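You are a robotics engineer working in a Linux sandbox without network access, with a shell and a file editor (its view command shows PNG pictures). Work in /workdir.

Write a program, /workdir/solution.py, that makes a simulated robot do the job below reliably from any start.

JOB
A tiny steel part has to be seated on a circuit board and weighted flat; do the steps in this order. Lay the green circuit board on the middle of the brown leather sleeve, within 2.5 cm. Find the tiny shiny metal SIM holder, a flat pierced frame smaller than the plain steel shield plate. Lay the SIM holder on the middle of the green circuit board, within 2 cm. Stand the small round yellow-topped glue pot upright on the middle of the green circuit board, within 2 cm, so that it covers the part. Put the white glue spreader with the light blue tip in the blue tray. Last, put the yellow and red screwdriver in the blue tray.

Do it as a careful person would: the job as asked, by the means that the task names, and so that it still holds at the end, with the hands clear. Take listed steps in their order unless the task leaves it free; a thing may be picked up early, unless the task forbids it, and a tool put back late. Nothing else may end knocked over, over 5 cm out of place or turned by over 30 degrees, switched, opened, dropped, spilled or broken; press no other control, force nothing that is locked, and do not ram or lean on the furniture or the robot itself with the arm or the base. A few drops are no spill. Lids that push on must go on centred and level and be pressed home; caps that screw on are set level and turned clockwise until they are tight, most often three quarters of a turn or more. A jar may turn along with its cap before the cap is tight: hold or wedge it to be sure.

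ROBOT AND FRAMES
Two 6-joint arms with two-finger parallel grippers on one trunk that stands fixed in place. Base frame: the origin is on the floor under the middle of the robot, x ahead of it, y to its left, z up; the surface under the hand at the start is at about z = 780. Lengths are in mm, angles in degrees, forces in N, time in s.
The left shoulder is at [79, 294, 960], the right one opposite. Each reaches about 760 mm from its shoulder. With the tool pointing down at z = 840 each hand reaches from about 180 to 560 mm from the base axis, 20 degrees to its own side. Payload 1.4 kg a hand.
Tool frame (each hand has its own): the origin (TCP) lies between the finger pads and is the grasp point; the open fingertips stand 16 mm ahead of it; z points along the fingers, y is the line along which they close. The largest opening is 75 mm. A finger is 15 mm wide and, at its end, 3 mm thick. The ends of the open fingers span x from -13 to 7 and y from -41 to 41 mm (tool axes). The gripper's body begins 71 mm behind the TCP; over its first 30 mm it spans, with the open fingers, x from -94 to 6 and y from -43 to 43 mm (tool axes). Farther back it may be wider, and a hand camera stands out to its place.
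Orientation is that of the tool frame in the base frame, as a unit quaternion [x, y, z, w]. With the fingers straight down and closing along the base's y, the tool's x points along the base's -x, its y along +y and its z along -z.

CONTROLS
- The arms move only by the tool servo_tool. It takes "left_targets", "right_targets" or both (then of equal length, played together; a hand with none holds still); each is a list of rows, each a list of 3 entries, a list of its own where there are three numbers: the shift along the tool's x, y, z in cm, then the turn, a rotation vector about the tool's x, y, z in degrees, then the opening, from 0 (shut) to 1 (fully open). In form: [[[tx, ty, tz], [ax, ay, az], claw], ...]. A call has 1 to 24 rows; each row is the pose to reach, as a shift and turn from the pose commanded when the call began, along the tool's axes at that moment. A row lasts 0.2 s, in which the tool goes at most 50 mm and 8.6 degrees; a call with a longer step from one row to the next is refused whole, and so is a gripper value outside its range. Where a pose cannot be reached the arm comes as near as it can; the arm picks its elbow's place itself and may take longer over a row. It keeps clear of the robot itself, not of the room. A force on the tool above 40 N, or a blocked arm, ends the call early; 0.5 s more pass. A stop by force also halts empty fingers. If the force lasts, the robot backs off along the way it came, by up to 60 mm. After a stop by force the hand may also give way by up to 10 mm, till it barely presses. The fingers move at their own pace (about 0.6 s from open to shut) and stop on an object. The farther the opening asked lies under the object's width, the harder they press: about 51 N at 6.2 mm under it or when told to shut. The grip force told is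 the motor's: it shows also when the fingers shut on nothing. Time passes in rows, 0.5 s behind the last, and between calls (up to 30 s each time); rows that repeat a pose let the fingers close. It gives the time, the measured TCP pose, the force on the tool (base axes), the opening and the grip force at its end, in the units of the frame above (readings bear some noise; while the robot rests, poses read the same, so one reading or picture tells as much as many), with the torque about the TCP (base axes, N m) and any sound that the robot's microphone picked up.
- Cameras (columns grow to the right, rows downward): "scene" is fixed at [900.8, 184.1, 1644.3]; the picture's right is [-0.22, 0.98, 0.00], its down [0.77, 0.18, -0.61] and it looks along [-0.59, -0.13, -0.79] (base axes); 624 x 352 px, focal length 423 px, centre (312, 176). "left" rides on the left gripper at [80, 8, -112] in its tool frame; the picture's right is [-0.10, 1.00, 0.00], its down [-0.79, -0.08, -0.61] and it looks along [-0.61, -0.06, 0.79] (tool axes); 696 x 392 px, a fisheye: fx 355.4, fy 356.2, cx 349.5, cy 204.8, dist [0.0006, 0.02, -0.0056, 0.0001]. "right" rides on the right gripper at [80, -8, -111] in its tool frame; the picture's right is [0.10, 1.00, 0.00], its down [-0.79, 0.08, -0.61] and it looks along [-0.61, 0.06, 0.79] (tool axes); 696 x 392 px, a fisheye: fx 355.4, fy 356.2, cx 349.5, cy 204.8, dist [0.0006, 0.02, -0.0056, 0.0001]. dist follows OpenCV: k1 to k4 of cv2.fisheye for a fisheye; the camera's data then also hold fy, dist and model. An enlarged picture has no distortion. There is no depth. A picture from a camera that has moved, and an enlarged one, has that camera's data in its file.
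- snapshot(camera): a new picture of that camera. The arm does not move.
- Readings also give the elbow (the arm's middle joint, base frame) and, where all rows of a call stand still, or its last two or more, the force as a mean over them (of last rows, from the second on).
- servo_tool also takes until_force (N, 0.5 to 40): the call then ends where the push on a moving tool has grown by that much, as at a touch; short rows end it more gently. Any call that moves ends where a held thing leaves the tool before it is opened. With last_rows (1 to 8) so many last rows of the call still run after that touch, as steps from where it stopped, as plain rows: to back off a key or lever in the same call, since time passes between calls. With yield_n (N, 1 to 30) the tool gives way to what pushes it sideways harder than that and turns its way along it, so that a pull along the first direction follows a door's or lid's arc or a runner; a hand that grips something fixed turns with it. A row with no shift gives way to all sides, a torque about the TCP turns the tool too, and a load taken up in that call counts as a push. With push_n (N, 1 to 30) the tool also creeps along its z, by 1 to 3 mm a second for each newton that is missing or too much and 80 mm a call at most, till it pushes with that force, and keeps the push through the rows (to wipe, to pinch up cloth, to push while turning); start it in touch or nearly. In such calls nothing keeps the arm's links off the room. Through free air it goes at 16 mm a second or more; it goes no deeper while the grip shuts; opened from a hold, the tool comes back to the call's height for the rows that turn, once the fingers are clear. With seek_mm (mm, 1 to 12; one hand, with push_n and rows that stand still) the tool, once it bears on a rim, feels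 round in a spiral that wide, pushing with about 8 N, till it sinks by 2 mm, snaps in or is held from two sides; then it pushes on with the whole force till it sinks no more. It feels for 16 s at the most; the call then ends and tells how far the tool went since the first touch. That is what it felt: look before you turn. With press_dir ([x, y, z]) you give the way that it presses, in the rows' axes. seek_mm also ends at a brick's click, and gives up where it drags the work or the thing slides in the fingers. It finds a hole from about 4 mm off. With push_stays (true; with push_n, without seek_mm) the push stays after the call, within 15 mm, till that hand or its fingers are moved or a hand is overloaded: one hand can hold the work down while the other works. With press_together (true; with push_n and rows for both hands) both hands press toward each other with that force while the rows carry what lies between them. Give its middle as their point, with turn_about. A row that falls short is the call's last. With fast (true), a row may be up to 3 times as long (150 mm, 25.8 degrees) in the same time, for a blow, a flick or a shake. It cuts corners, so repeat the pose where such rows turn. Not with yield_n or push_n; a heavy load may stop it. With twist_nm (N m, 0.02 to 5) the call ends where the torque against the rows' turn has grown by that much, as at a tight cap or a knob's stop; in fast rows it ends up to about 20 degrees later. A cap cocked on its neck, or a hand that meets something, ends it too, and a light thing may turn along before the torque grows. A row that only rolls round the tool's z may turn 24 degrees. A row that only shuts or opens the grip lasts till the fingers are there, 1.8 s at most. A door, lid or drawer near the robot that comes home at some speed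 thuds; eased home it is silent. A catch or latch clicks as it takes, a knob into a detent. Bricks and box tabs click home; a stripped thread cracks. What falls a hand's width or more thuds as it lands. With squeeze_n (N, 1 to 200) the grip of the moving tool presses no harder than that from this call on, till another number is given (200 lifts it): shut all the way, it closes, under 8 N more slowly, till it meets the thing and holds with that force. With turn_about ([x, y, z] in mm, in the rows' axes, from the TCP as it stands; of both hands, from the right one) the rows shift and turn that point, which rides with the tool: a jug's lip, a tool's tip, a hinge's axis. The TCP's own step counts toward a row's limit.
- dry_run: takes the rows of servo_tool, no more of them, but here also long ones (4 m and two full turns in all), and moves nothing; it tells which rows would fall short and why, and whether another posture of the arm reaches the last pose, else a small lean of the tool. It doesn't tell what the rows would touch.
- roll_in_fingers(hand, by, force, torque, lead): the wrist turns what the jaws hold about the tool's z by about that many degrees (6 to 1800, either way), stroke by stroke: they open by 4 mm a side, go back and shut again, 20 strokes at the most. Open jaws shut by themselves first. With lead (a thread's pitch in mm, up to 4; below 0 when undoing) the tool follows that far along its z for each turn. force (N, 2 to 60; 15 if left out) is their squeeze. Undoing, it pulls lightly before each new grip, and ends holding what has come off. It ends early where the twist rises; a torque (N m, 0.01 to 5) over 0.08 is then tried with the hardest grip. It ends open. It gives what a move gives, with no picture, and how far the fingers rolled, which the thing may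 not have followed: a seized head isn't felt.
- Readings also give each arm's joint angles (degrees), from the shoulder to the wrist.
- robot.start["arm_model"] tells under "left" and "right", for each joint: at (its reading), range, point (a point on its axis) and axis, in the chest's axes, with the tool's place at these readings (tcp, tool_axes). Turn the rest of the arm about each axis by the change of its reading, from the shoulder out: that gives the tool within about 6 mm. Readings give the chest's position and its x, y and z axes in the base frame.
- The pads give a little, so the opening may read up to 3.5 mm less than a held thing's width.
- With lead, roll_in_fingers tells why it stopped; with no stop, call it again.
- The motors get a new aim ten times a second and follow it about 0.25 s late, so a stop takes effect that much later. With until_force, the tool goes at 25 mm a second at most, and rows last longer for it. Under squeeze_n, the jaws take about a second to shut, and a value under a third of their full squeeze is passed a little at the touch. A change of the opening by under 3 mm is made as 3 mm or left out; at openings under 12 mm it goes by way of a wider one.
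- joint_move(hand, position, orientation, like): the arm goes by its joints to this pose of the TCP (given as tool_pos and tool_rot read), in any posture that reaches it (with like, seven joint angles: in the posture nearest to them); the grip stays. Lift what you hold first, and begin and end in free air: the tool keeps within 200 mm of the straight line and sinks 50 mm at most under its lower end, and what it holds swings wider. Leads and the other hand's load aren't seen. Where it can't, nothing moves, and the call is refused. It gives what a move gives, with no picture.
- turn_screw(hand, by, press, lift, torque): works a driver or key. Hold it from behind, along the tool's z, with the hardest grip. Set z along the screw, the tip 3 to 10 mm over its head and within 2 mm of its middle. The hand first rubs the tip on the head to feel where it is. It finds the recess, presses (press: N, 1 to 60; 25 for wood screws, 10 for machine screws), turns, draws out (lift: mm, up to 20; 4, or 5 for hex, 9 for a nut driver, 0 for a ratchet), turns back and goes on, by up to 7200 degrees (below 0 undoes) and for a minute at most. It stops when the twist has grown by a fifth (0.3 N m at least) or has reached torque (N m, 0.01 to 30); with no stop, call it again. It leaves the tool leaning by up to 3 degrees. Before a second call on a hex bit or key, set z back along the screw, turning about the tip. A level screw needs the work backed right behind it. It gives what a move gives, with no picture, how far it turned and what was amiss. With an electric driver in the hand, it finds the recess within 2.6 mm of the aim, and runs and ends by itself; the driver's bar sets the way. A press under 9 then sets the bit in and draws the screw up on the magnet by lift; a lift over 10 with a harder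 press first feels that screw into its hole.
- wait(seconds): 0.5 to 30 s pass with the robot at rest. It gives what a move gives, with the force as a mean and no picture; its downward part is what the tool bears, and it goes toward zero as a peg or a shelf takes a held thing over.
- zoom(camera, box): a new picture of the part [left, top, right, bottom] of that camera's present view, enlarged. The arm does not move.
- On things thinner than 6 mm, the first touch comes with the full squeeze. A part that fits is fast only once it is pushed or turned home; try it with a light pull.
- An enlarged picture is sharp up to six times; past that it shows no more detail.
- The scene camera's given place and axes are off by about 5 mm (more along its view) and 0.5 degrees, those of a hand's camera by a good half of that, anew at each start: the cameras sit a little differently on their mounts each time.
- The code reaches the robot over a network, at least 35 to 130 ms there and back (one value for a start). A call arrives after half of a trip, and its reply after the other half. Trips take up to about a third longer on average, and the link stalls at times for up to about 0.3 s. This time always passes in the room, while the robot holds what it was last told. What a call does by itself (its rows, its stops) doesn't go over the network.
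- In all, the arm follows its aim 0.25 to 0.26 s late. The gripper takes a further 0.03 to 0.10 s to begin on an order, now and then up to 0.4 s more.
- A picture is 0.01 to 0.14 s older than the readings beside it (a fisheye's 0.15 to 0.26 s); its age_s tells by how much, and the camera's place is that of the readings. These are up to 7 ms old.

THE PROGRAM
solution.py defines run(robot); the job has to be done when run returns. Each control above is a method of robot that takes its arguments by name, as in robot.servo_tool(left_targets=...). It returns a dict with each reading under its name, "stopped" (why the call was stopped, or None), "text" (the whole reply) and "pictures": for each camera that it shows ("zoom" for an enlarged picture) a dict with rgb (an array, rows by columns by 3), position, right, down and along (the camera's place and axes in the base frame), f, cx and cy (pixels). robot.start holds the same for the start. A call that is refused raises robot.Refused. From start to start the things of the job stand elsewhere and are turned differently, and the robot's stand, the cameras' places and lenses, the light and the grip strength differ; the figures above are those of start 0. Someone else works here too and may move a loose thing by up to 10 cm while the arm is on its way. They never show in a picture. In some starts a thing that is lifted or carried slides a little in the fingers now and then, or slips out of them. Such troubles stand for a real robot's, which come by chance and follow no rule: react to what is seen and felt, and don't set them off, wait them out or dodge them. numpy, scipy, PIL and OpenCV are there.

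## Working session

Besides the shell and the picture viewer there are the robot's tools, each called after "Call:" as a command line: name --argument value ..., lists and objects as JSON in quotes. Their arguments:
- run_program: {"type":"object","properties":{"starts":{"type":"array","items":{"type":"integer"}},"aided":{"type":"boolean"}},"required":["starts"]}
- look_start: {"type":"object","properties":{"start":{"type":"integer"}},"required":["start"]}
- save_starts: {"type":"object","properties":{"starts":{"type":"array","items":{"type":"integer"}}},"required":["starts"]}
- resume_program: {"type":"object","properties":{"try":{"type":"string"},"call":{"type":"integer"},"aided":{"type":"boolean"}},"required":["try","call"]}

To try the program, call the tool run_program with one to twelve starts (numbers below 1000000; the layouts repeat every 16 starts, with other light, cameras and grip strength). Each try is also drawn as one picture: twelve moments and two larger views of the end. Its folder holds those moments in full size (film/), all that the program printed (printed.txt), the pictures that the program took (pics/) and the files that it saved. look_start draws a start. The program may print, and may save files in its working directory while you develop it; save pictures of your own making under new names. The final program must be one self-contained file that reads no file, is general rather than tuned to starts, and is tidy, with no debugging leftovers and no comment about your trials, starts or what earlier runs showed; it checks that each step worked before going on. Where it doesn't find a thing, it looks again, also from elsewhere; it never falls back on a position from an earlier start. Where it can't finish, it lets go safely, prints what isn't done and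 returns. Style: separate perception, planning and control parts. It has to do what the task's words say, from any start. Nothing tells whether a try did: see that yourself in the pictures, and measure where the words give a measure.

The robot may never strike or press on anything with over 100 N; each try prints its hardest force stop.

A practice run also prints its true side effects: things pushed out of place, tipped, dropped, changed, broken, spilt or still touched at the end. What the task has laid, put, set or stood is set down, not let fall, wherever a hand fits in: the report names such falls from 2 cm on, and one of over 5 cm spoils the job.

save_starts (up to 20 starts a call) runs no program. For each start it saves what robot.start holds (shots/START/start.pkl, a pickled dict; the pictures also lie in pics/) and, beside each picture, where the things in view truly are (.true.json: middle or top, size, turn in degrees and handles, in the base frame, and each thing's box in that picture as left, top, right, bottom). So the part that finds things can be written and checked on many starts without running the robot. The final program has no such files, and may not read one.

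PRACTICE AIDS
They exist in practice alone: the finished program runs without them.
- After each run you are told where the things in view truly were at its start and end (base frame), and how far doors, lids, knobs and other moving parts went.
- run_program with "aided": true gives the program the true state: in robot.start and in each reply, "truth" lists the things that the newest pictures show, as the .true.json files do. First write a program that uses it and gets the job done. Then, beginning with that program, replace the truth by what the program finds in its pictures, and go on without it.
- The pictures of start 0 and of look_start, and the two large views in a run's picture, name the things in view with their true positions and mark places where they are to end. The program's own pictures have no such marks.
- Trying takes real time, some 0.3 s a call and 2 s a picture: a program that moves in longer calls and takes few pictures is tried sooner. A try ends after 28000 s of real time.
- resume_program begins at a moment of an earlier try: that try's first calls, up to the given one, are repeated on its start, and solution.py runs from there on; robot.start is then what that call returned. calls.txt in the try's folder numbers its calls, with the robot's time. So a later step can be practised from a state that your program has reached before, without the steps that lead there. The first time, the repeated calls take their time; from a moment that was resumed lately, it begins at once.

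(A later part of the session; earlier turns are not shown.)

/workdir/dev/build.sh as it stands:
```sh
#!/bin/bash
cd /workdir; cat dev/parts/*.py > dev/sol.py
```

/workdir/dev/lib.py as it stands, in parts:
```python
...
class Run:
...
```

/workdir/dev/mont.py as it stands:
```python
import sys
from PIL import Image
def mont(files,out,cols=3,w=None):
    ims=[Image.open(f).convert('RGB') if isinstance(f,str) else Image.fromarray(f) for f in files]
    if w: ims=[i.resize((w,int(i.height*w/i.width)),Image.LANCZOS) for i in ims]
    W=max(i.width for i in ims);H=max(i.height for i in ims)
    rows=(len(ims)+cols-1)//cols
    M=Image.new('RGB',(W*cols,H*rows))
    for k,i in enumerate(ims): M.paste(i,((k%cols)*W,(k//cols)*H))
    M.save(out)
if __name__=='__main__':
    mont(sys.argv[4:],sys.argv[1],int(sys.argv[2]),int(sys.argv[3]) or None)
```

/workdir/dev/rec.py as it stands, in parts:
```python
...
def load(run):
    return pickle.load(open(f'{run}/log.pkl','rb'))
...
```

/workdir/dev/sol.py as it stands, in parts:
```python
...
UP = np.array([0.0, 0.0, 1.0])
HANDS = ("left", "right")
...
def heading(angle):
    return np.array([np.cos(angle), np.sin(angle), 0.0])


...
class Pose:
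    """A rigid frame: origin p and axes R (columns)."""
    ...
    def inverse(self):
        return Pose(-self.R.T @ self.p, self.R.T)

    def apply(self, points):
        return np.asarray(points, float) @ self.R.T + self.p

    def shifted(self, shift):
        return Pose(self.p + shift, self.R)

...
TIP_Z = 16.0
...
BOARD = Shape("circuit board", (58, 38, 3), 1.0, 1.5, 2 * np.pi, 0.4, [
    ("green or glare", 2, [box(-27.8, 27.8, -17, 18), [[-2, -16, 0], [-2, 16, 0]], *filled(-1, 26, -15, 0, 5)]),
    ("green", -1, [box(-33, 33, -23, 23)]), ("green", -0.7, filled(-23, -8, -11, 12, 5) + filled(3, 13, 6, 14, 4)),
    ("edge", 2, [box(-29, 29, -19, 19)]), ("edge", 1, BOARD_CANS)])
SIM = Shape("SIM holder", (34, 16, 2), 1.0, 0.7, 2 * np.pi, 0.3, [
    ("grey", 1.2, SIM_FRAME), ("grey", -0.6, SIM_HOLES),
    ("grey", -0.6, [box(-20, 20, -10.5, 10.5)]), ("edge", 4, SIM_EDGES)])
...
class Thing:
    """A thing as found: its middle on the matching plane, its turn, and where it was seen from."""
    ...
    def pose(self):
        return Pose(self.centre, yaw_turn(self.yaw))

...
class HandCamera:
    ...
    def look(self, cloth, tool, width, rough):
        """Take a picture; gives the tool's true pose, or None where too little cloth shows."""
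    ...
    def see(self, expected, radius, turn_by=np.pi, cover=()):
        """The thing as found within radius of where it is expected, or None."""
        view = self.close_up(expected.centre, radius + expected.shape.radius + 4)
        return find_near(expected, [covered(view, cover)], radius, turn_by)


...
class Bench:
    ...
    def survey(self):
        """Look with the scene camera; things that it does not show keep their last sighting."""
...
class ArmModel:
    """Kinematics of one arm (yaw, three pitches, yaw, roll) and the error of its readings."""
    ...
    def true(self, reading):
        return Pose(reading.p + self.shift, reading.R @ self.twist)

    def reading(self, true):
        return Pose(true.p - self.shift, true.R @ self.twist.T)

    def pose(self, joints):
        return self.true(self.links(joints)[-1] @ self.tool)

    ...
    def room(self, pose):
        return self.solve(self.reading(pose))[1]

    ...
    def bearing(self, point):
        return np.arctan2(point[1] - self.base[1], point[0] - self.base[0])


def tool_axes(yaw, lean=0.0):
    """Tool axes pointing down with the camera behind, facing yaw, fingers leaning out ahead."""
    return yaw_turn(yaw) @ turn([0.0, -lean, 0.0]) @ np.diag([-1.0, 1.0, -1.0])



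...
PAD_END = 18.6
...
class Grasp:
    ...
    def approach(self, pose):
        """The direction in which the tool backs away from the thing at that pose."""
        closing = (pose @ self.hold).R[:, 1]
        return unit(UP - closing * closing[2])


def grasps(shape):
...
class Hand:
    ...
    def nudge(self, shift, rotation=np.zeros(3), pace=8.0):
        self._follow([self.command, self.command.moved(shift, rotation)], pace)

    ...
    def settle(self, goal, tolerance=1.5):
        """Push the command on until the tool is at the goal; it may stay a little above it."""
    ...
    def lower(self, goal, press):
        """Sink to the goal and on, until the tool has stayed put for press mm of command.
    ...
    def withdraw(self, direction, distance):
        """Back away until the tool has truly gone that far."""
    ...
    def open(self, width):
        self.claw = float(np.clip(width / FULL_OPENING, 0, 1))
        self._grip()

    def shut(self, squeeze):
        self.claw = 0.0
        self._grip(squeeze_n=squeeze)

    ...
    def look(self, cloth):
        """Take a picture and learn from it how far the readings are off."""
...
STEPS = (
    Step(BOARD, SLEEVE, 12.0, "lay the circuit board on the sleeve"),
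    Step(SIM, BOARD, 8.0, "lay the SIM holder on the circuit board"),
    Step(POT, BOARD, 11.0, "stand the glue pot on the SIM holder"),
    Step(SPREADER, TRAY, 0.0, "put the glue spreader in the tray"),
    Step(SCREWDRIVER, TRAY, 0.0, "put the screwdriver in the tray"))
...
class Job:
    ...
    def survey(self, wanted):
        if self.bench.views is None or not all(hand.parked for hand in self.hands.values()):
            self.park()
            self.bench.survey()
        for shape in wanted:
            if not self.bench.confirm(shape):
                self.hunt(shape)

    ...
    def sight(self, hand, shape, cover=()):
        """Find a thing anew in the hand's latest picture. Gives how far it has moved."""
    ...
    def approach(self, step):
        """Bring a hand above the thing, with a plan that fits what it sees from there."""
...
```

View /tmp/a.png

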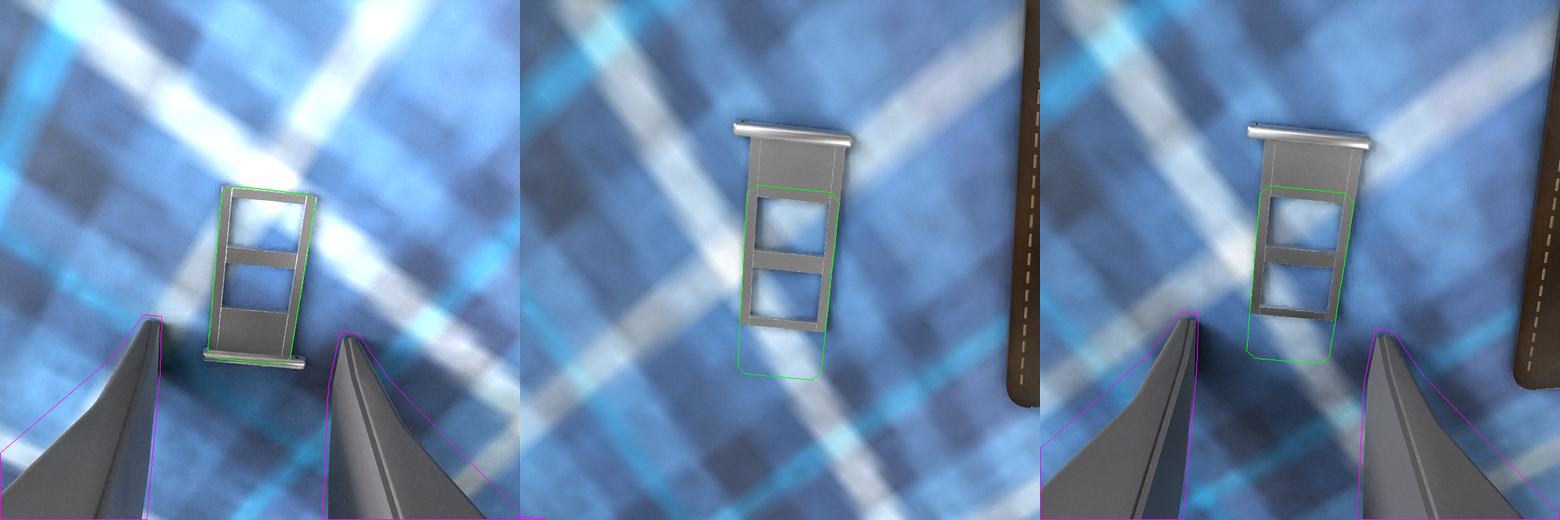

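```bash
cd /workdir; python - <<'E'
import pickle,numpy as np
s=pickle.load(open('shots/0/start.pkl','rb'))
for h in('left','right'):print(s['arm_model'][h]['range'])
E
ls shots; grep -n "" runs/010_start27/trace.txt | sed -n 33,75p | cut -c1-200
```

```text
[[-148.0, 173.0], [-88.0, 118.0], [0.0, 0.0], [2.0, 175.0], [-88.0, 88.0], [2.0, 178.0], [-118.0, 118.0]]
[[-148.0, 173.0], [-88.0, 118.0], [0.0, 0.0], [2.0, 175.0], [-88.0, 88.0], [2.0, 178.0], [-118.0, 118.0]]
0
1
10
11
12
13
14
15
2
3
4
5
6
7
8
9
33:105 98s/202 confirm True board [494.  120.1 786. ] y-112 s0.77 T[501 125 786] y-112 t0
34:105 98s/202 confirm True sleeve [493.2 122.2 784.5] y98 s0.94 T[499 127 782] y-82 t0
35:105 98s/202 do ======== lay the circuit board on the sleeve True
36:105 98s/202 confirm True holder [511.6   2.8 781. ] y-179 s0.78 T[518  11 781] y180 t0
37:105 98s/202 confirm True board [494.  120.1 786. ] y-112 s0.77 T[501 125 786] y-112 t0
38:105 98s/202 plan left cost 88 relay False tilt 25 spin 0 w20 place [494.  120.1 789. ]
39:106 108s/211 travel 1 p[523.4   2.4 867.4] lag[-0.6 -0.6  4.3] F[ 2 -2  2] w74.9 f0.1
40:108 109s/213 look left True d[-9.4 -3.7  1.9] E[-3.9 -1.   0.4]
41:109 109s/214 see r16 holder [512.    3.3 781. ] y180 s0.86 T[518  11 781] y180 t0 d[0.4 0.5 0. ]
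42:109 109s/215 plan left cost 86 relay False tilt 25 spin 0 w20 place [494.  120.1 789. ]
43:113 118s/221 settle 3 err[ 0.   0.  -0.3] [ 0.1  0.1 -0. ] lag[-2.7  2.  -8.2]
44:115 119s/224 look left True d[-9.7 -5.9  1. ] E[-4.5 -0.5  0.4]
45:116 119s/226 see r16 holder [511.9   3.1 781. ] y-179 s0.86 T[518  11 781] y180 t0 d[-0.1 -0.2  0. ]
46:117 121s/227 settle 1 err[ 0.1 -1.2  1.9] [ 0.3  0.  -0.1] lag[-2.5  1.  -7.4]
47:125 129s/235 lower 8 err[ 2.  -1.5  1.1] [-0.4 -0.4 -0.1] p[526.3   1.8 800.3] lag[ 6.8 -6.1 11.7] F[-8  5  0] w36.0 f0.0
48:127 130s/239 look left True d[-10.6  -6.5   1.7] E[-4.4 -0.5  0.4]
49:128 130s/240 see r16 holder [512.    3.5 781. ] y-179 s0.83 T[518  11 781] y180 t0 d[0.1 0.3 0. ]
50:129 134s/247 shut 1 p[524.3   4.  800.5] lag[ 5.7 -3.3 11.2] F[-3  1  2] w0.0 f30.1
51:137 143s/259 withdraw 7 p[521.6  11.7 823.6] lag[ -3.1   2.5 -13.3] F[ 0  1 -2] w30.0 f0.0
52:138 148s/264 travel 1 p[210.2 414.3 981.7] lag[0.6 0.7 0. ] F[2 0 1] w74.6 f0.1
53:163 149s/275 survey tray 0.46 sleeve 0.94 board 0.77 holder 0.77 pot 0.93 spread 0.79 screwd 0.96
54:163 149s/275 confirm True holder [510.9   2.6 781. ] y-180 s0.77 T[517  11 781] y180 t0
55:163 149s/275 confirm True board [494.  120.1 786. ] y-112 s0.77 T[501 125 786] y-112 t0
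56:163 149s/275 plan left cost 83 relay False tilt 20 spin 0 w20 place [494.  120.1 789. ]
57:164 160s/281 travel 1 p[522.8   2.9 866.1] lag[ 0.6 -1.3  2.8] F[-8  5 -2] w74.6 f0.1
58:166 161s/283 look left True d[-9.8 -3.3  1. ] E[-4.  -1.   0.4]
59:167 161s/284 see r16 holder [511.2   3.2 781. ] y180 s0.84 T[517  11 781] y180 t0 d[0.3 0.6 0. ]
60:167 161s/284 plan left cost 86 relay False tilt 25 spin 0 w20 place [494.  120.1 789. ]
61:170 168s/291 settle 2 err[ 0.6  0.4 -0.2] [-0.  -0.2  0. ] lag[-0.9  2.  -8.2]
62:172 170s/293 look left True d[-9.8 -4.2  1.6] E[-4.7 -0.3  0.3]
63:173 170s/294 see r16 holder [511.2   3.2 781. ] y180 s0.83 T[517  11 781] y180 t0 d[0.1 0.  0. ]
64:175 172s/296 settle 2 err[-0.  -0.2  1.2] [-0.  -0.4 -0. ] lag[-1.5  2.  -5.8]
65:182 180s/303 lower 7 err[ 1.9 -1.4  1.7] [-0.3 -0.4 -0.1] p[525.5   1.8 800.9] lag[ 6.1 -4.  12.6] F[-5  3  2] w34.6 f0.1
66:184 181s/306 look left True d[-10.1  -5.7   1.9] E[-4.6 -0.6  0.2]
67:185 181s/307 see r16 holder [511.3   3.1 781. ] y180 s0.84 T[517  11 781] y180 t0 d[ 0.1 -0.1  0. ]
68:186 184s/311 shut 1 p[523.9   3.2 800.7] lag[ 4.8 -1.1 12.1] F[-1  1  3] w0.0 f7.2
69:193 193s/319 withdraw 6 p[525.3   0.3 831.9] lag[-2.3  0.3 -9.5] F[ 0  0 -2] w30.0 f0.0
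70:194 198s/324 travel 1 p[212.3 416.3 981. ] lag[ 2.2  1.9 -0.9] F[4 1 2] w74.9 f0.0
71:219 199s/336 survey tray 0.46 sleeve 0.94 board 0.77 holder 0.78 pot 0.93 spread 0.79 screwd 0.96
72:219 199s/336 confirm True holder [510.8   2.6 781. ] y-180 s0.78 T[517  11 781] y180 t0
73:219 199s/336 confirm True board [494.  120.1 786. ] y-112 s0.77 T[501 125 786] y-112 t0
74:219 199s/336 plan left cost 82 relay False tilt 20 spin 0 w20 place [494.  120.1 789. ]
75:220 209s/345 travel 1 p[524.2   4.5 867.3] lag[2.1 0.3 3.9] F[-8  6 -2] w74.9 f0.0
```

```bash
cd /workdir; for r in 009_start0 010_start12 010_start14 010_start27; do echo $r; grep -E "fit |lower|shut|plan " runs/$r/trace.txt | awk '{ if ($3=="plan") {p=$4" tilt "$10} else if ($3=="lower") {l=$0} else if ($3=="shut") {print p" | "substr(l,index(l,"err"))" | "$(NF-1),$NF} else print }' | cut -c1-190; done
```

```text
009_start0
2 1s/2 fit left True [  80.2   10.2 -109.7]
4 3s/5 fit right True [  82.9   -8.3 -108. ]
left tilt 0 | err[ 0.7  0.5 -0.1] [0.4 0.1 0. ] p[352.6 317.9 798.5] lag[2.2 0.4 8.4] F[-1  0  5] w56.0 f0.0 | w37.2 f13.1
left tilt 0 | err[0.2 0.  0.1] [-0.1 -0.2  0. ] p[409.   -1.8 798.7] lag[ 1.4 -0.2  8.5] F[-2  2  2] w36.1 f0.0 | w19.6 f4.4
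left tilt 0 | err[-0.8  0.9 -1. ] [-0.  -0.1 -0.5] p[437.6  96.6 805.4] lag[ 0.2 -0.5  6.5] F[-4  3  1] w19.6 f5.1 | w40.3 f18.0
right tilt 0 | err[-0.4  0.6 -0.2] [-0.   0.2  0.1] p[431.4 111.9 812.6] lag[ 0.6 -1.4  7.7] F[-3  1  2] w40.3 f18.6 | w9.2 f27.3
right tilt 35 | err[0.4 0.  1. ] [ 0.1 -0.  -0.1] p[ 392.8 -248.9  805.8] lag[3.5 0.8 9.4] F[0 1 4] w9.2 f27.2 | w20.7 f45.7
right tilt 5 | err[2.3 2.8 4.3] [ 0.1 -0.6  0.1] p[326.3  21.2 803.7] lag[ 5.1  6.2 14.5] F[-4 -4  6] w20.4 f45.4 | w20.2 f45.1
right tilt 5 | err[-0.4  0.1 -0.1] [-0.1 -0.   0. ] p[323.6  18.8 799. ] lag[1.7 2.  8.4] F[0 0 3] w19.9 f42.5 | w20.2 f45.4
right tilt 5 | err[-0.5 -0.5  1.2] [-0.3  0.2  0. ] p[323.5  16.7 799.6] lag[1.2 0.8 6.6] F[2 0 2] w20.2 f45.2 | w20.2 f44.9
right tilt 5 | err[-0.7 -1.  -0.1] [-0.  -0.  -0.1] p[323.3  17.5 799.9] lag[1.8 1.3 7.3] F[-1 -2  2] w19.9 f43.4 | w20.2 f44.0
right tilt 5 | err[ 0.4 -0.2  0.3] [-0.1 -0.3  0.1] p[324.4  19.8 799.3] lag[3.  2.1 9.3] F[1 2 3] w20.2 f44.0 | w20.2 f44.7
right tilt 5 | err[0.7 0.4 0.5] [ 0.1 -0.   0.1] p[324.7  18.7 799.2] lag[3.1 1.4 7. ] F[2 0 3] w19.9 f43.3 | w20.4 f44.6
010_start12
2 2s/3 fit left True [  83.2    9.1 -114.8]
4 3s/6 fit right True [  80.9   -9.6 -111.7]
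left tilt 0 | err[-0.3 -0.  -3.4] [0.  0.3 0.1] p[488.  406.3 795.2] lag[1.3 0.8 7.6] F[-2 -1  3] w56.1 f0.0 | w37.2 f12.8
left tilt 10 | err[ 0.2 -0.2 -3.9] [-0. -0.  0.] p[547.8  68.8 795.4] lag[ 2.6 -0.2 13.6] F[-3  2  4] w36.0 f0.1 | w19.5 f6.3
left tilt 0 | err[ 0.7 -1.1 -0.8] [-0.3 -0.3 -0.1] p[530.9 192.1 803.2] lag[ 1.7 -1.8  4. ] F[-5  2  1] w19.5 f6.4 | w40.6 f19.9
right tilt 4 | err[-0.4 -0.3 -2. ] [-0.1  0.1 -0.2] p[524.1 175.2 807.1] lag[1.  0.3 8.3] F[-8  1  3] w40.6 f19.9 | w9.0 f21.7
right tilt 65 | err[1.5 0.1 0.4] [-0.  -0.1  0.1] p[ 446.8 -198.6  807. ] lag[1.6 0.7 7.5] F[0 0 2] w9.0 f22.3 | w21.4 f43.0
010_start14
2 1s/2 fit left True [  79.1    7.5 -109.8]
4 3s/5 fit right True [  78.1   -8.3 -108.7]
left tilt 16 | err[-0.4  0.5 -1.8] [ 0.1 -0.  -0.1] p[556.6 369.5 797.6] lag[ 1.9  0.4 12.1] F[-2  0  5] w75.0 f0.1 | w57.2 f13.4
right tilt 0 | err[ 0.1  0.4 -2.8] [ 0.   0.1 -0.1] p[486.3 -91.4 795.8] lag[ 2.9  0.7 11.8] F[1 0 4] w35.0 f0.0 | w19.5 f4.2
right tilt 0 | err[-0.9 -0.1 -2.5] [0.2 0.4 0. ] p[491.3 -68.2 796.1] lag[ 0.6  1.2 10.6] F[ 0 -1  3] w34.5 f0.1 | w0.0 f9.3
right tilt 0 | err[-0.4 -0.  -2.4] [-0.2  0.5  0.2] p[491.8 -68.2 796.2] lag[0.7 0.2 8.3] F[-6 -2  2] w36.0 f0.0 | w0.0 f11.0
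right tilt 0 | err[ 1.4  0.3 -2.4] [ 0.1 -0.6  0.1] p[493.6 -67.8 796.2] lag[2.9 1.1 9.4] F[1 1 3] w36.0 f0.1 | w0.0 f39.7
right tilt 0 | err[ 1.   0.5 -2.7] [-0.  -0.3  0. ] p[493.2 -67.6 795.9] lag[ 3.9 -0.8 12.4] F[4 2 4] w34.5 f0.5 | w0.0 f12.3
right tilt 0 | err[ 0.3  0.3 -2.5] [-0.1 -0.2  0.1] p[492.5 -67.9 796.1] lag[ 2.4  1.4 12.7] F[0 0 4] w34.8 f0.0 | w0.0 f1.2
right tilt 0 | err[ 0.8  0.8 -2.3] [ 0.3 -0.2  0.1] p[493.  -67.4 796.3] lag[ 2.1  1.4 11.6] F[2 0 4] w36.0 f0.3 | w0.0 f28.5
right tilt 0 | err[ 0.3  0.  -2.4] [-0.1 -0.   0.1] p[492.6 -68.2 796.2] lag[2.9 0.  9. ] F[5 2 2] w34.5 f0.2 | w0.0 f0.7
010_start27
2 2s/3 fit left True [  81.3    8.2 -109.6]
4 4s/6 fit right True [  80.9   -6.6 -114.9]
left tilt 0 | err[-0.4  0.2  1.2] [-0.2  0.2 -0.1] p[396.9 297.5 799.8] lag[ 1.4 -0.8  9.1] F[-2 -1  4] w55.9 f0.1 | w37.2 f14.3
left tilt 25 | err[ 2.  -1.5  1.1] [-0.4 -0.4 -0.1] p[526.3   1.8 800.3] lag[ 6.8 -6.1 11.7] F[-8  5  0] w36.0 f0.0 | w0.0 f30.1
left tilt 25 | err[ 1.9 -1.4  1.7] [-0.3 -0.4 -0.1] p[525.5   1.8 800.9] lag[ 6.1 -4.  12.6] F[-5  3  2] w34.6 f0.1 | w0.0 f7.2
left tilt 25 | err[ 0.1 -0.2  1.4] [-0.  -0.  -0.1] p[523.7   2.8 800.6] lag[ 1.4 -1.   6.3] F[-3  3  2] w34.8 f0.1 | w0.0 f11.0
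left tilt 20 | err[ 0.1 -0.2  0.9] [-0.1  0.  -0.1] p[514.2  -2.4 800.2] lag[ 2.4 -0.7 10.7] F[-2  2  2] w34.8 f0.0 | w0.2 f0.9
left tilt 16 | err[0.1 0.  1.8] [ 0.1 -0.1  0.1] p[504.3  -9.1 801.2] lag[1.  2.  4.7] F[0 0 2] w36.0 f0.3 | w0.0 f0.0
left tilt 16 | err[ 1.4 -0.7  2.3] [-0.4 -0.4  0.1] p[501.2 -11.4 801.7] lag[ 0.8 -0.4  3.4] F[ 2 -2  0] w34.8 f0.1 | w0.0 f37.5
left tilt 20 | err[0.2 0.6 0.3] [0.2 0.  0. ] p[499.4  -9.  799.6] lag[ 1.3 -2.  12.2] F[ 7 -4  4] w34.8 f0.1 | w19.2 f10.8
left tilt 0 | err[ 0.2 -0.   5.3] [-0.5 -0.  -0.5] p[495.5 115.9 811.9] lag[ 1.6 -2.  19.3] F[-3  1  6] w36.0 f0.0 | w19.4 f6.6
left tilt 0 | err[ 1.  -0.5  2.2] [ 0.  -0.2  0.1] p[503.6 134.2 809. ] lag[ 6.1 -0.5 10.5] F[1 0 4] w19.4 f7.1 | w41.0 f16.4
```

```bash
cd /workdir; python dev/lib.py 010_start27 3 520 128 185 $(grep "see r16 holder" runs/010_start27/trace.txt | sed -n 21p | cut -d' ' -f1); grep -A12 "pot on the SIM holder True" runs/010_start27/trace.txt | cut -c1-200;  grep -A22 "pot on the SIM holder True" runs/010_start27/trace.txt | tail -10 | cut -c1-200
```

```text
740 686s/994 do ======== stand the glue pot on the SIM holder True
740 686s/994 confirm True spread [303.8 -48.6 789. ] y109 s0.79 T[318 -37 786] y108 t0
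740 686s/994 confirm True tray [ 407.8 -285.   820. ] y1 s0.46 T[ 420 -270  800] y0 t0
740 686s/994 plan right cost 21 relay False tilt 0 spin 0 w11 place [ 383.6 -261.2  792. ]
741 697s/1002 travel 1 p[305.2 -53.  866.7] lag[ 0.4 -1.5  1.6] F[ 0 -2  1] w74.9 f0.0
743 698s/1005 look right True d[ -9.4 -12.5   4.1] E[ 0.5  0.5 -1.5]
744 698s/1006 see r16 spread [307.  -43.9 789. ] y108 s0.85 T[318 -37 786] y108 t0 d[3.2 4.7 0. ]
744 698s/1007 plan right cost 21 relay False tilt 0 spin 0 w11 place [ 383.6 -261.2  792. ]
747 704s/1012 settle 2 err[-0.9 -0.9  0.4] [-0.4  0.2  0.5] lag[-1.5 -3.7  1.1]
749 706s/1015 look right True d[ -9.2 -11.8   3.3] E[ 0.5  0.6 -1.7]
750 706s/1016 see r16 spread [306.6 -43.7 789. ] y108 s0.85 T[318 -37 786] y108 t0 d[-0.4  0.2  0. ]
752 708s/1018 settle 2 err[ 0.1  0.5 -0.5] [ 0.2 -0.  -0.3] lag[1.9 0.9 2.8]
753 710s/1019 settle 1 err[-0.3  0.4  2.7] [ 0.1  0.2 -0.3] lag[1.6 1.3 3.6]
755 711s/1022 look right True d[ -9.4 -11.7   3. ] E[ 0.5  0.6 -1.8]
755 711s/1022 see r16 None spread
755 711s/1023 see r115 spread [314.3 -68.6 789. ] y-72 s0.57 T[318 -37 786] y108 t0 d[  7.7 -24.9   0. ]
761 720s/1031 withdraw 5 p[305.1 -50.  828.2] lag[-1.6 -4.2 -7.7] F[ 0  0 -2] w47.3 f0.0
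762 725s/1035 travel 1 p[ 213.1 -433.5  982.2] lag[ 2.5 -1.9 -0.8] F[ 2 -1  1] w74.9 f0.2
787 726s/1046 survey tray 0.46 sleeve 0.94 board 0.64 holder -1.00 pot 0.93 spread 0.68 screwd 0.96
787 726s/1046 confirm True spread [314.3 -65.9 789. ] y-73 s0.68 T[318 -37 786] y108 t0
787 726s/1046 confirm True tray [ 407.8 -285.   820. ] y1 s0.46 T[ 420 -270  800] y0 t0
787 726s/1047 plan right cost 21 relay False tilt 0 spin 0 w11 place [ 383.6 -261.2  792. ]
788 736s/1053 travel 1 p[314.1 -63.2 869. ] lag[ 0.7 -0.2  3.9] F[-1 -3  1] w74.9 f0.0
```

View /tmp/a.png

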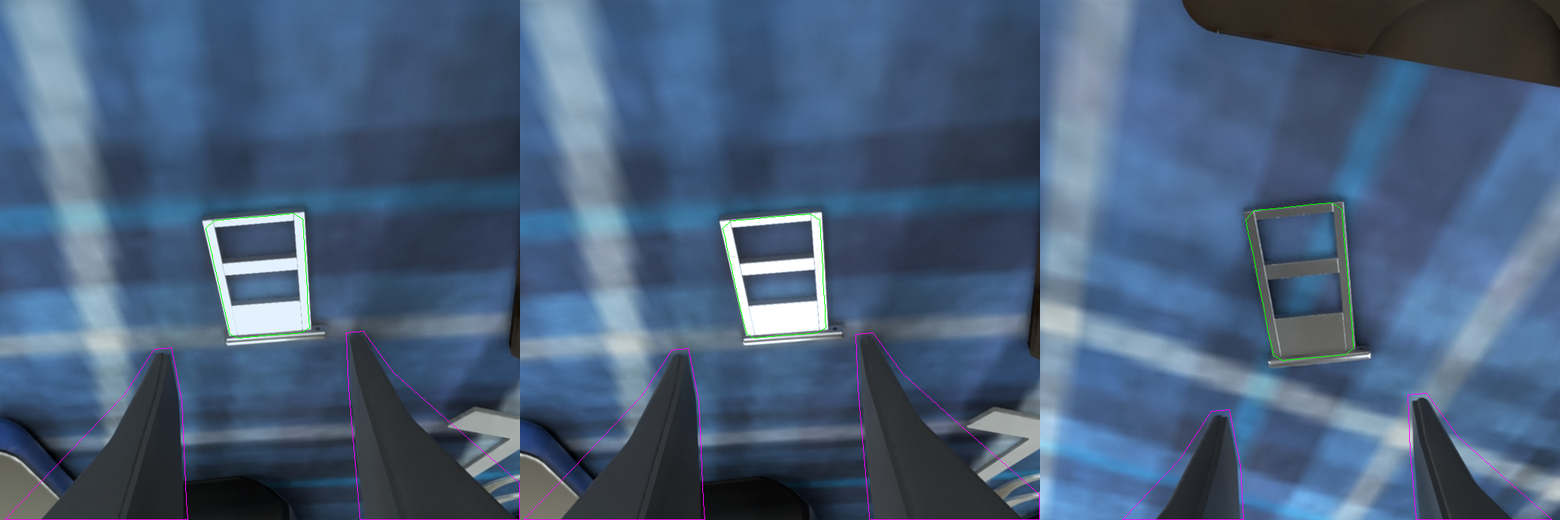

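```bash
cd /workdir
python - <<'E'
import sys;sys.path.insert(0,'dev')
from lib import *
for k in range(16):
    s=pickle.load(open(f'shots/{k}/start.pkl','rb'))
    T=json.load(open(glob.glob(f'shots/{k}/pics/*scene.true.json')[0]))
    T=T if isinstance(T,list) else T['things']
    t=[x for x in T if 'sim' in x['name']][0]
    th=Thing(SIM,np.array([*t['centre'][:2],781.]),np.radians(t['yaw']+90))
    out=[]
    for h in HANDS:
        a=ArmModel(s,h);best={}
        for g in grasps(SIM):
            lean=round(np.degrees(np.arccos(-g.hold.R[2,2])))
            r=a.room(th.pose@g.hold)
            best[lean]=max(best.get(lean,-999),r)
        out.append(h+' '+' '.join('%d:%d'%(l,best[l]) for l in (0,4,8,12,16,20,25)))
    print(k,t['centre'][:2],*out,sep=' | ')
E
```

```text
0 | [406.0, 11.0] | left 0:19 4:28 8:35 12:43 16:50 20:57 25:65 | right 0:29 4:31 8:32 12:33 16:34 20:35 25:34
1 | [367.0, 87.0] | left 0:43 4:47 8:50 12:54 16:58 20:59 25:56 | right 0:-8 4:4 8:16 12:28 16:37 20:43 25:50
2 | [384.0, 22.0] | left 0:36 4:38 8:41 12:44 16:46 20:49 25:51 | right 0:27 4:34 8:40 12:47 16:53 20:60 25:68
3 | [493.0, -30.0] | left 0:-5 4:-6 8:-7 12:0 16:9 20:20 25:33 | right 0:0 4:-1 8:5 12:14 16:23 20:33 25:39
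4 | [462.0, 80.0] | left 0:26 4:33 8:40 12:47 16:54 20:60 25:68 | right 0:-3 4:-4 8:-8 12:-10 16:0 20:10 25:22
5 | [523.0, 116.0] | left 0:-27 4:-11 8:5 12:21 16:39 20:49 25:60 | right 0:-79 4:-86 8:-94 12:-96 16:-87 20:-79 25:-69
6 | [406.0, 20.0] | left 0:25 4:31 8:36 12:42 16:47 20:52 25:58 | right 0:9 4:22 8:30 12:37 16:43 20:50 25:57
7 | [435.0, 9.0] | left 0:22 4:29 8:36 12:42 16:48 20:54 25:61 | right 0:18 4:22 8:26 12:29 16:32 20:35 25:38
8 | [449.0, -27.0] | left 0:18 4:18 8:21 12:23 16:25 20:27 25:29 | right 0:21 4:29 8:37 12:45 16:52 20:59 25:68
9 | [298.0, 66.0] | left 0:48 4:51 8:54 12:55 16:53 20:50 25:48 | right 0:24 4:32 8:38 12:45 16:52 20:58 25:67
10 | [365.0, -84.0] | left 0:25 4:24 8:24 12:25 16:26 20:26 25:27 | right 0:37 4:43 8:49 12:55 16:62 20:62 25:56
11 | [518.0, 11.0] | left 0:-28 4:-28 8:-29 12:-19 16:-3 20:11 25:30 | right 0:-26 4:-26 8:-28 12:-31 16:-16 20:-1 25:17
12 | [532.0, 90.0] | left 0:8 4:7 8:6 12:9 16:16 20:23 25:31 | right 0:-43 4:-54 8:-65 12:-67 16:-55 20:-43 25:-29
13 | [520.0, 118.0] | left 0:15 4:20 8:23 12:26 16:28 20:30 25:33 | right 0:-47 4:-59 8:-71 12:-74 16:-60 20:-47 25:-31
14 | [468.0, -76.0] | left 0:-39 4:-40 8:-40 12:-33 16:-16 20:0 25:21 | right 0:31 4:31 8:30 12:29 16:28 20:26 25:24
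15 | [487.0, 90.0] | left 0:29 4:28 8:29 12:29 16:29 20:29 25:27 | right 0:-44 4:-45 8:-42 12:-26 16:-9 20:8 25:30
```

```bash
cd /workdir; cat > dev/exp_sim.py <<'E'
import numpy as np, sol
from sol import *
def hold_for(place,lean,aim,flip):
    axes=tool_axes(np.radians(flip),np.radians(lean))
    origin=[place,0,0]-axes@[aim,0,TIP_Z]
    origin[2]=-1-(axes@[5.5*np.sign(lean),0,PAD_END])[2]
    return Pose(origin,axes)
def trial(job,hand,place,lean,aim,squeeze,press,width):
    def goal(back=0):
        th=job.things[SIM]
        return max(((th.pose@hold_for(place,lean,aim,f)) for f in(0,180)),key=hand.arm.room).shifted(UP*back)
    hand.open(width+16)
    hand.look(job.bench.cloth);job.things[SIM]=hand.camera.see(job.things[SIM],40.)
    hand.settle(goal(8));hand.lower(goal(),press)
    hand.look(job.bench.cloth);job.sight(hand,SIM)
    miss=goal().inverse().apply(hand.pose.p);lag=hand.reading.p-hand.command.p
    c0=job.things[SIM].centre
    hand.shut(squeeze);w0=hand.width
    hand.look(job.bench.cloth);s=hand.camera.see(job.things[SIM],12.)
    w1=w2=None
    if w0>10:
        try:
            hand.withdraw(UP,22.);w1=hand.width
            back=-heading(hand.arm.bearing(c0))*60
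            hand.nudge(back+UP*20,pace=20);hand.nudge(-back-UP*20,pace=20);w2=hand.width
            hand.look(job.bench.cloth)
            hand.lower(goal(),3)
        except Setback as e: w2=str(e)[:30]
    print(place,lean,aim,squeeze,press,'miss',miss,'lag',lag,'w',w0,w1,w2,'moved',s and s.centre-c0,flush=True)
    hand.open(40);hand.withdraw(UP,25.)
def main(robot,variants):
    job=Job(robot);job.survey((SIM,BOARD))
    hand,plan=job.approach(STEPS[1])
    for v in variants:
        try: trial(job,hand,*v)
        except Setback as e: print(v,e);hand.open(40);hand.withdraw(UP,25.)
E
cat > solution.py <<'E'
import sys; sys.path.insert(0,'/workdir/dev')
import devlog,exp_sim
V=[(-10,25,4,5,6,16),(-10,25,4,5,6,16),(-10,25,4,7,6,16),(-10,25,4,4,6,16),(-16,25,1,7,6,19.5),(-16,25,-1,7,6,19.5),(-16,25,2,7,6,19.5),
(-10,20,4,5,6,16),(0,20,4,5,6,16),(-16,20,0,7,6,19.5),(-10,35,4,5,6,16),(-10,25,4,10,6,16)]
def run(robot): devlog.run(robot,lambda r:exp_sim.main(r,V))
E
dev/build.sh
```

```text
(no output)
```

Call:
run_program --starts '[27]' --aided true

```text
start 27: the program ran to its end; ended at 611 s after 558 calls; force stops 0; side effects: none; picture: runs/011_start27/film.png
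truly, at the start (base frame, mm): green circuit board middle [406.0, 300.0, 781.0], turned 176.0 degrees; brown leather phone sleeve middle [499.0, 127.0, 782.0], turned -82.0 degrees; sim holder middle [518.0, 11.0, 781.0], turned 90.0 degrees; screen glue pot middle [359.0, 243.0, 786.0], turned -2.0 degrees; glue spreader middle [318.0, -37.0, 786.0], turned 108.0 degrees; parts tray top [420.0, -270.0, 783.0], turned 0.0 degrees; yellow and red screwdriver middle [688.0, 7.0, 808.0], turned -75.0 degrees; black circuit board middle [420.0, -200.0, 785.0], turned 5.0 degrees; parts tray middle [420.0, -270.0, 800.0], turned 0.0 degrees; spare phone battery middle [420.0, -320.0, 786.0], turned 2.0 degrees; mobile phone middle [597.0, -126.0, 784.0], turned 2.0 degrees; remote last key middle [627.0, -30.0, 797.0], slid to -0.0 (shut 0.0, open 1.0); remote number zero key middle [625.0, -14.0, 797.0], slid to -0.0 (shut 0.0, open 1.0); spare phone battery middle [600.0, -244.0, 782.0], turned -88.0 degrees; remote list key middle [623.0, 2.0, 797.0], slid to -0.0 (shut 0.0, open 1.0); remote number nine key middle [638.0, -28.0, 797.0], slid to -0.0 (shut 0.0, open 1.0)
truly, at the end (base frame, mm): green circuit board middle [406.0, 300.0, 781.0], turned 176.0 degrees; brown leather phone sleeve middle [502.0, 126.0, 782.0], turned -81.0 degrees; sim holder middle [483.0, 19.0, 781.0], turned 96.0 degrees; screen glue pot middle [359.0, 243.0, 786.0], turned -2.0 degrees; glue spreader middle [318.0, -37.0, 786.0], turned 108.0 degrees; parts tray top [420.0, -270.0, 783.0], turned 0.0 degrees; yellow and red screwdriver middle [688.0, 7.0, 808.0], turned -75.0 degrees; white corner bracket middle [595.0, 63.0, 781.0], turned -90.0 degrees; remote list key middle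 [623.0, 2.0, 797.0], slid to -0.0 (shut 0.0, open 1.0); remote number zero key middle [625.0, -14.0, 797.0], slid to -0.0 (shut 0.0, open 1.0); remote last key middle [627.0, -30.0, 797.0], slid to -0.0 (shut 0.0, open 1.0); remote number seven key middle [634.0, 3.0, 797.0], slid to -0.0 (shut 0.0, open 1.0); remote number eight key middle [636.0, -12.0, 797.0], slid to -0.0 (shut 0.0, open 1.0); remote number nine key middle [638.0, -28.0, 797.0], slid to -0.0 (shut 0.0, open 1.0); remote number four key middle [646.0, 5.0, 797.0], slid to -0.0 (shut 0.0, open 1.0); remote number five key middle [647.0, -11.0, 797.0], slid to -0.0 (shut 0.0, open 1.0)
truly, parts that move: remote last key slides from 0 (shut) to 1 (open) mm: -0 at the start, -0 to -0 on the way, -0 at the end; remote number zero key slides from 0 (shut) to 1 (open) mm: -0 at the start, -0 to -0 on the way, -0 at the end; remote list key slides from 0 (shut) to 1 (open) mm: -0 at the start, -0 to -0 on the way, -0 at the end; remote number nine key slides from 0 (shut) to 1 (open) mm: -0 at the start, -0 to -0 on the way, -0 at the end; charger start key slides from 0 (shut) to 2 (open) mm: -0 at the start, -0 to -0 on the way, -0 at the end; heating plate dial turns from 0 (shut) to 270 (open) degrees: 0 at the start, 0 to 0 on the way, 0 at the end; remote number seven key slides from 0 (shut) to 1 (open) mm: -0 at the start, -0 to -0 on the way, -0 at the end; remote number eight key slides from 0 (shut) to 1 (open) mm: -0 at the start, -0 to -0 on the way, -0 at the end
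-10 25 4 5 6 miss [-0.3 -2.2 -1.9] lag [ 4.2 -3.4 13.1] w 19.4 None stopped in row 3 (left hand):  moved [-0.3 -1.9  0. ]
-10 25 4 5 6 miss [-2.9 -1.3 -0.9] lag [ 9.7 -5.4 18. ] w 19.7 19.7 19.7 moved [-0.2  1.3  0. ]
-10 25 4 7 6 miss [-2.  -0.6 -1.4] lag [ 6.4 -2.3 16.7] w 19.4 19.4 stopped in row 3 (left hand):  moved [-0.1  1.   0. ]
-10 25 4 4 6 miss [-1.4  0.5 -1.2] lag [ 1.3  0.7 11.5] w 19.4 19.4 19.4 moved [ 4.9 -2.4  0. ]
-16 25 1 7 6 miss [-4.1 -1.6 -0.4] lag [ 2.  -1.2  9.7] w 0.7 None None moved [0.1 0.1 0. ]
-16 25 -1 7 6 miss [-2.5  1.3 -1. ] lag [ 2.  -1.5 10.2] w 19.4 19.4 19.4 moved [0.  0.7 0. ]
-16 25 2 7 6 miss [-2.2 -2.  -1.1] lag [ 6.  -7.5 14.6] w 0.0 None None moved [-3.8  7.2  0. ]
-10 20 4 5 6 miss [-2.5 -1.5 -0.2] lag [ 1.6 -2.7 13.9] w 19.4 19.4 stopped in row 6 (left hand):  moved [ 4.7 -2.5  0. ]
0 20 4 5 6 miss [-3.7 -2.  -3.6] lag [ 8.3 -0.3 22.8] w 0.0 None None moved [ 7.3 -7.   0. ]
-16 20 0 7 6 miss [-0.1 -1.4 -2.4] lag [ 5.1 -0.6 16.6] w 19.4 19.4 19.4 moved [-0.2 -1.6  0. ]
-10 35 4 5 6 miss [ 1.4  0.3 -2.8] lag [ 2.6  1.7 13.7] w 19.4 19.4 19.4 moved [ 1.5 -4.2  0. ]
-10 25 4 10 6 miss [-0.8  0.5 -2.1] lag [ 1.4 -0.6 14.5] w 19.2 19.2 19.2 moved [ 3.7 -1.3  0. ]
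```

```bash
cd /workdir; python - <<'E'
import sys;sys.path.insert(0,'dev')
from lib import *
r=Run('011_start27')
for c in r.calls:
    if c[3].get('stopped'):
        print(c[0],c[3]['stopped'][:150],c[3]['left_grip_width'],c[3]['left_grip_force'],c[3]['left_tool_pos'])
E
grep -E "shut|look" runs/011_start27/trace.txt | grep -A2 shut | cut -c1-120 | grep -v "^--" | awk '{printf "%s %s %s; ", $1,$3,$NF} END {print ""}'
```

```text
60 stopped in row 3 (left hand): the held thing left the tool; the commanded pose is now the measured one 0.0 0.0 [528.6, 7.6, 810.0]
161 stopped in row 3 (left hand): the held thing left the tool; the commanded pose is now the measured one 0.0 41.6 [522.1, 11.2, 804.5]
352 stopped in row 6 (left hand): the held thing left the tool; the commanded pose is now the measured one 0.0 41.7 [468.0, 46.4, 843.3]
53 shut f9.7; 55 look 0.3]; 70 look 0.5]; 90 shut f3.6; 92 look 0.2]; 106 look 0.5]; 142 shut f7.2; 144 look 0.2]; 158 look 0.5]; 184 shut f6.4; 186 look 0.1]; 198 look 0.2]; 230 shut f0.4; 232 look 0.4]; 245 look 0.5]; 262 shut f8.8; 264 look 0.2]; 276 look 0.5]; 310 shut f6.0; 312 look 0.3]; 326 look 0.3]; 341 shut f7.3; 343 look 0.5]; 362 look 0.6]; 377 shut f36.5; 379 look 0.1]; 394 look 0.2]; 419 shut f8.0; 421 look ]; 433 look 0.3]; 470 shut f6.6; 472 look 0.6]; 485 look 0.6]; 526 shut f13.7; 528 look 0.3]; 542 look 0.4]; 
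```

```bash
cd /workdir; python dev/lib.py 011_start27 4 390 52 56 91 93 143 145 342 344 376 378 469 471; python - <<'E'
import sys;sys.path.insert(0,'dev')
from lib import *
r=Run('011_start27')
for a,b in((53,61),(142,162),(341,353)):
  for c in r.calls[a-1:b]:
    if 'left_grip_width' in c[3]: print(c[0],c[1][:5],c[3]['time'],c[3]['left_grip_width'],c[3]['left_grip_force'],c[3]['left_tool_pos'])
E
```

```text
53 servo 67.1 19.4 9.7 [530.1, 7.7, 798.6]
54 wait 68.2 19.4 9.1 [530.1, 7.7, 798.6]
57 servo 70.2 19.4 9.6 [530.0, 7.4, 798.9]
58 servo 71.2 19.4 8.9 [528.0, 8.7, 799.0]
59 servo 72.2 19.4 9.2 [526.9, 9.9, 801.3]
60 servo 74.2 0.0 0.0 [528.6, 7.6, 810.0]
61 servo 75.9 40.1 0.0 [528.5, 7.4, 809.9]
142 servo 162.2 19.4 7.2 [524.3, 11.3, 798.3]
143 wait 163.3 19.4 7.1 [524.3, 11.3, 798.3]
146 servo 165.2 19.4 7.3 [524.2, 11.3, 798.6]
147 servo 166.2 19.4 7.2 [524.1, 11.3, 798.8]
148 servo 167.2 19.4 6.7 [524.2, 11.4, 799.3]
149 servo 168.2 19.4 6.5 [522.7, 11.8, 799.3]
150 servo 169.2 19.4 6.7 [521.8, 11.4, 803.9]
151 servo 170.3 19.4 7.1 [523.0, 10.8, 805.3]
152 servo 171.3 19.4 7.2 [522.3, 11.7, 805.5]
153 servo 172.3 19.4 6.6 [522.8, 11.4, 806.7]
154 servo 173.5 19.4 6.7 [522.6, 12.2, 816.7]
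155 servo 175.3 19.4 6.8 [474.7, 43.0, 842.7]
156 servo 177.2 19.4 7.3 [526.1, 10.1, 833.5]
157 wait 178.3 19.4 7.0 [526.1, 10.0, 833.6]
159 servo 180.0 19.4 6.6 [524.3, 9.7, 824.8]
160 servo 181.2 19.4 6.9 [523.5, 9.6, 818.1]
161 servo 183.4 0.0 41.6 [522.1, 11.2, 804.5]
162 servo 185.0 40.1 0.0 [522.0, 11.1, 804.4]
341 servo 378.0 19.4 7.3 [518.4, 15.8, 798.2]
342 wait 379.1 19.4 6.9 [518.5, 15.8, 798.2]
345 servo 381.1 19.4 6.8 [518.4, 15.8, 798.5]
346 servo 382.1 19.4 6.6 [516.6, 15.5, 798.6]
347 servo 383.1 19.4 7.4 [516.0, 17.2, 799.1]
348 servo 384.2 19.4 6.8 [517.5, 16.3, 802.4]
349 servo 385.4 19.4 7.0 [518.8, 15.4, 806.2]
350 servo 386.6 19.4 7.1 [515.8, 18.0, 810.6]
351 servo 387.8 19.4 6.8 [519.1, 15.1, 822.7]
352 servo 390.1 0.0 41.7 [468.0, 46.4, 843.3]
353 servo 391.5 40.1 0.0 [468.9, 47.2, 843.6]
```

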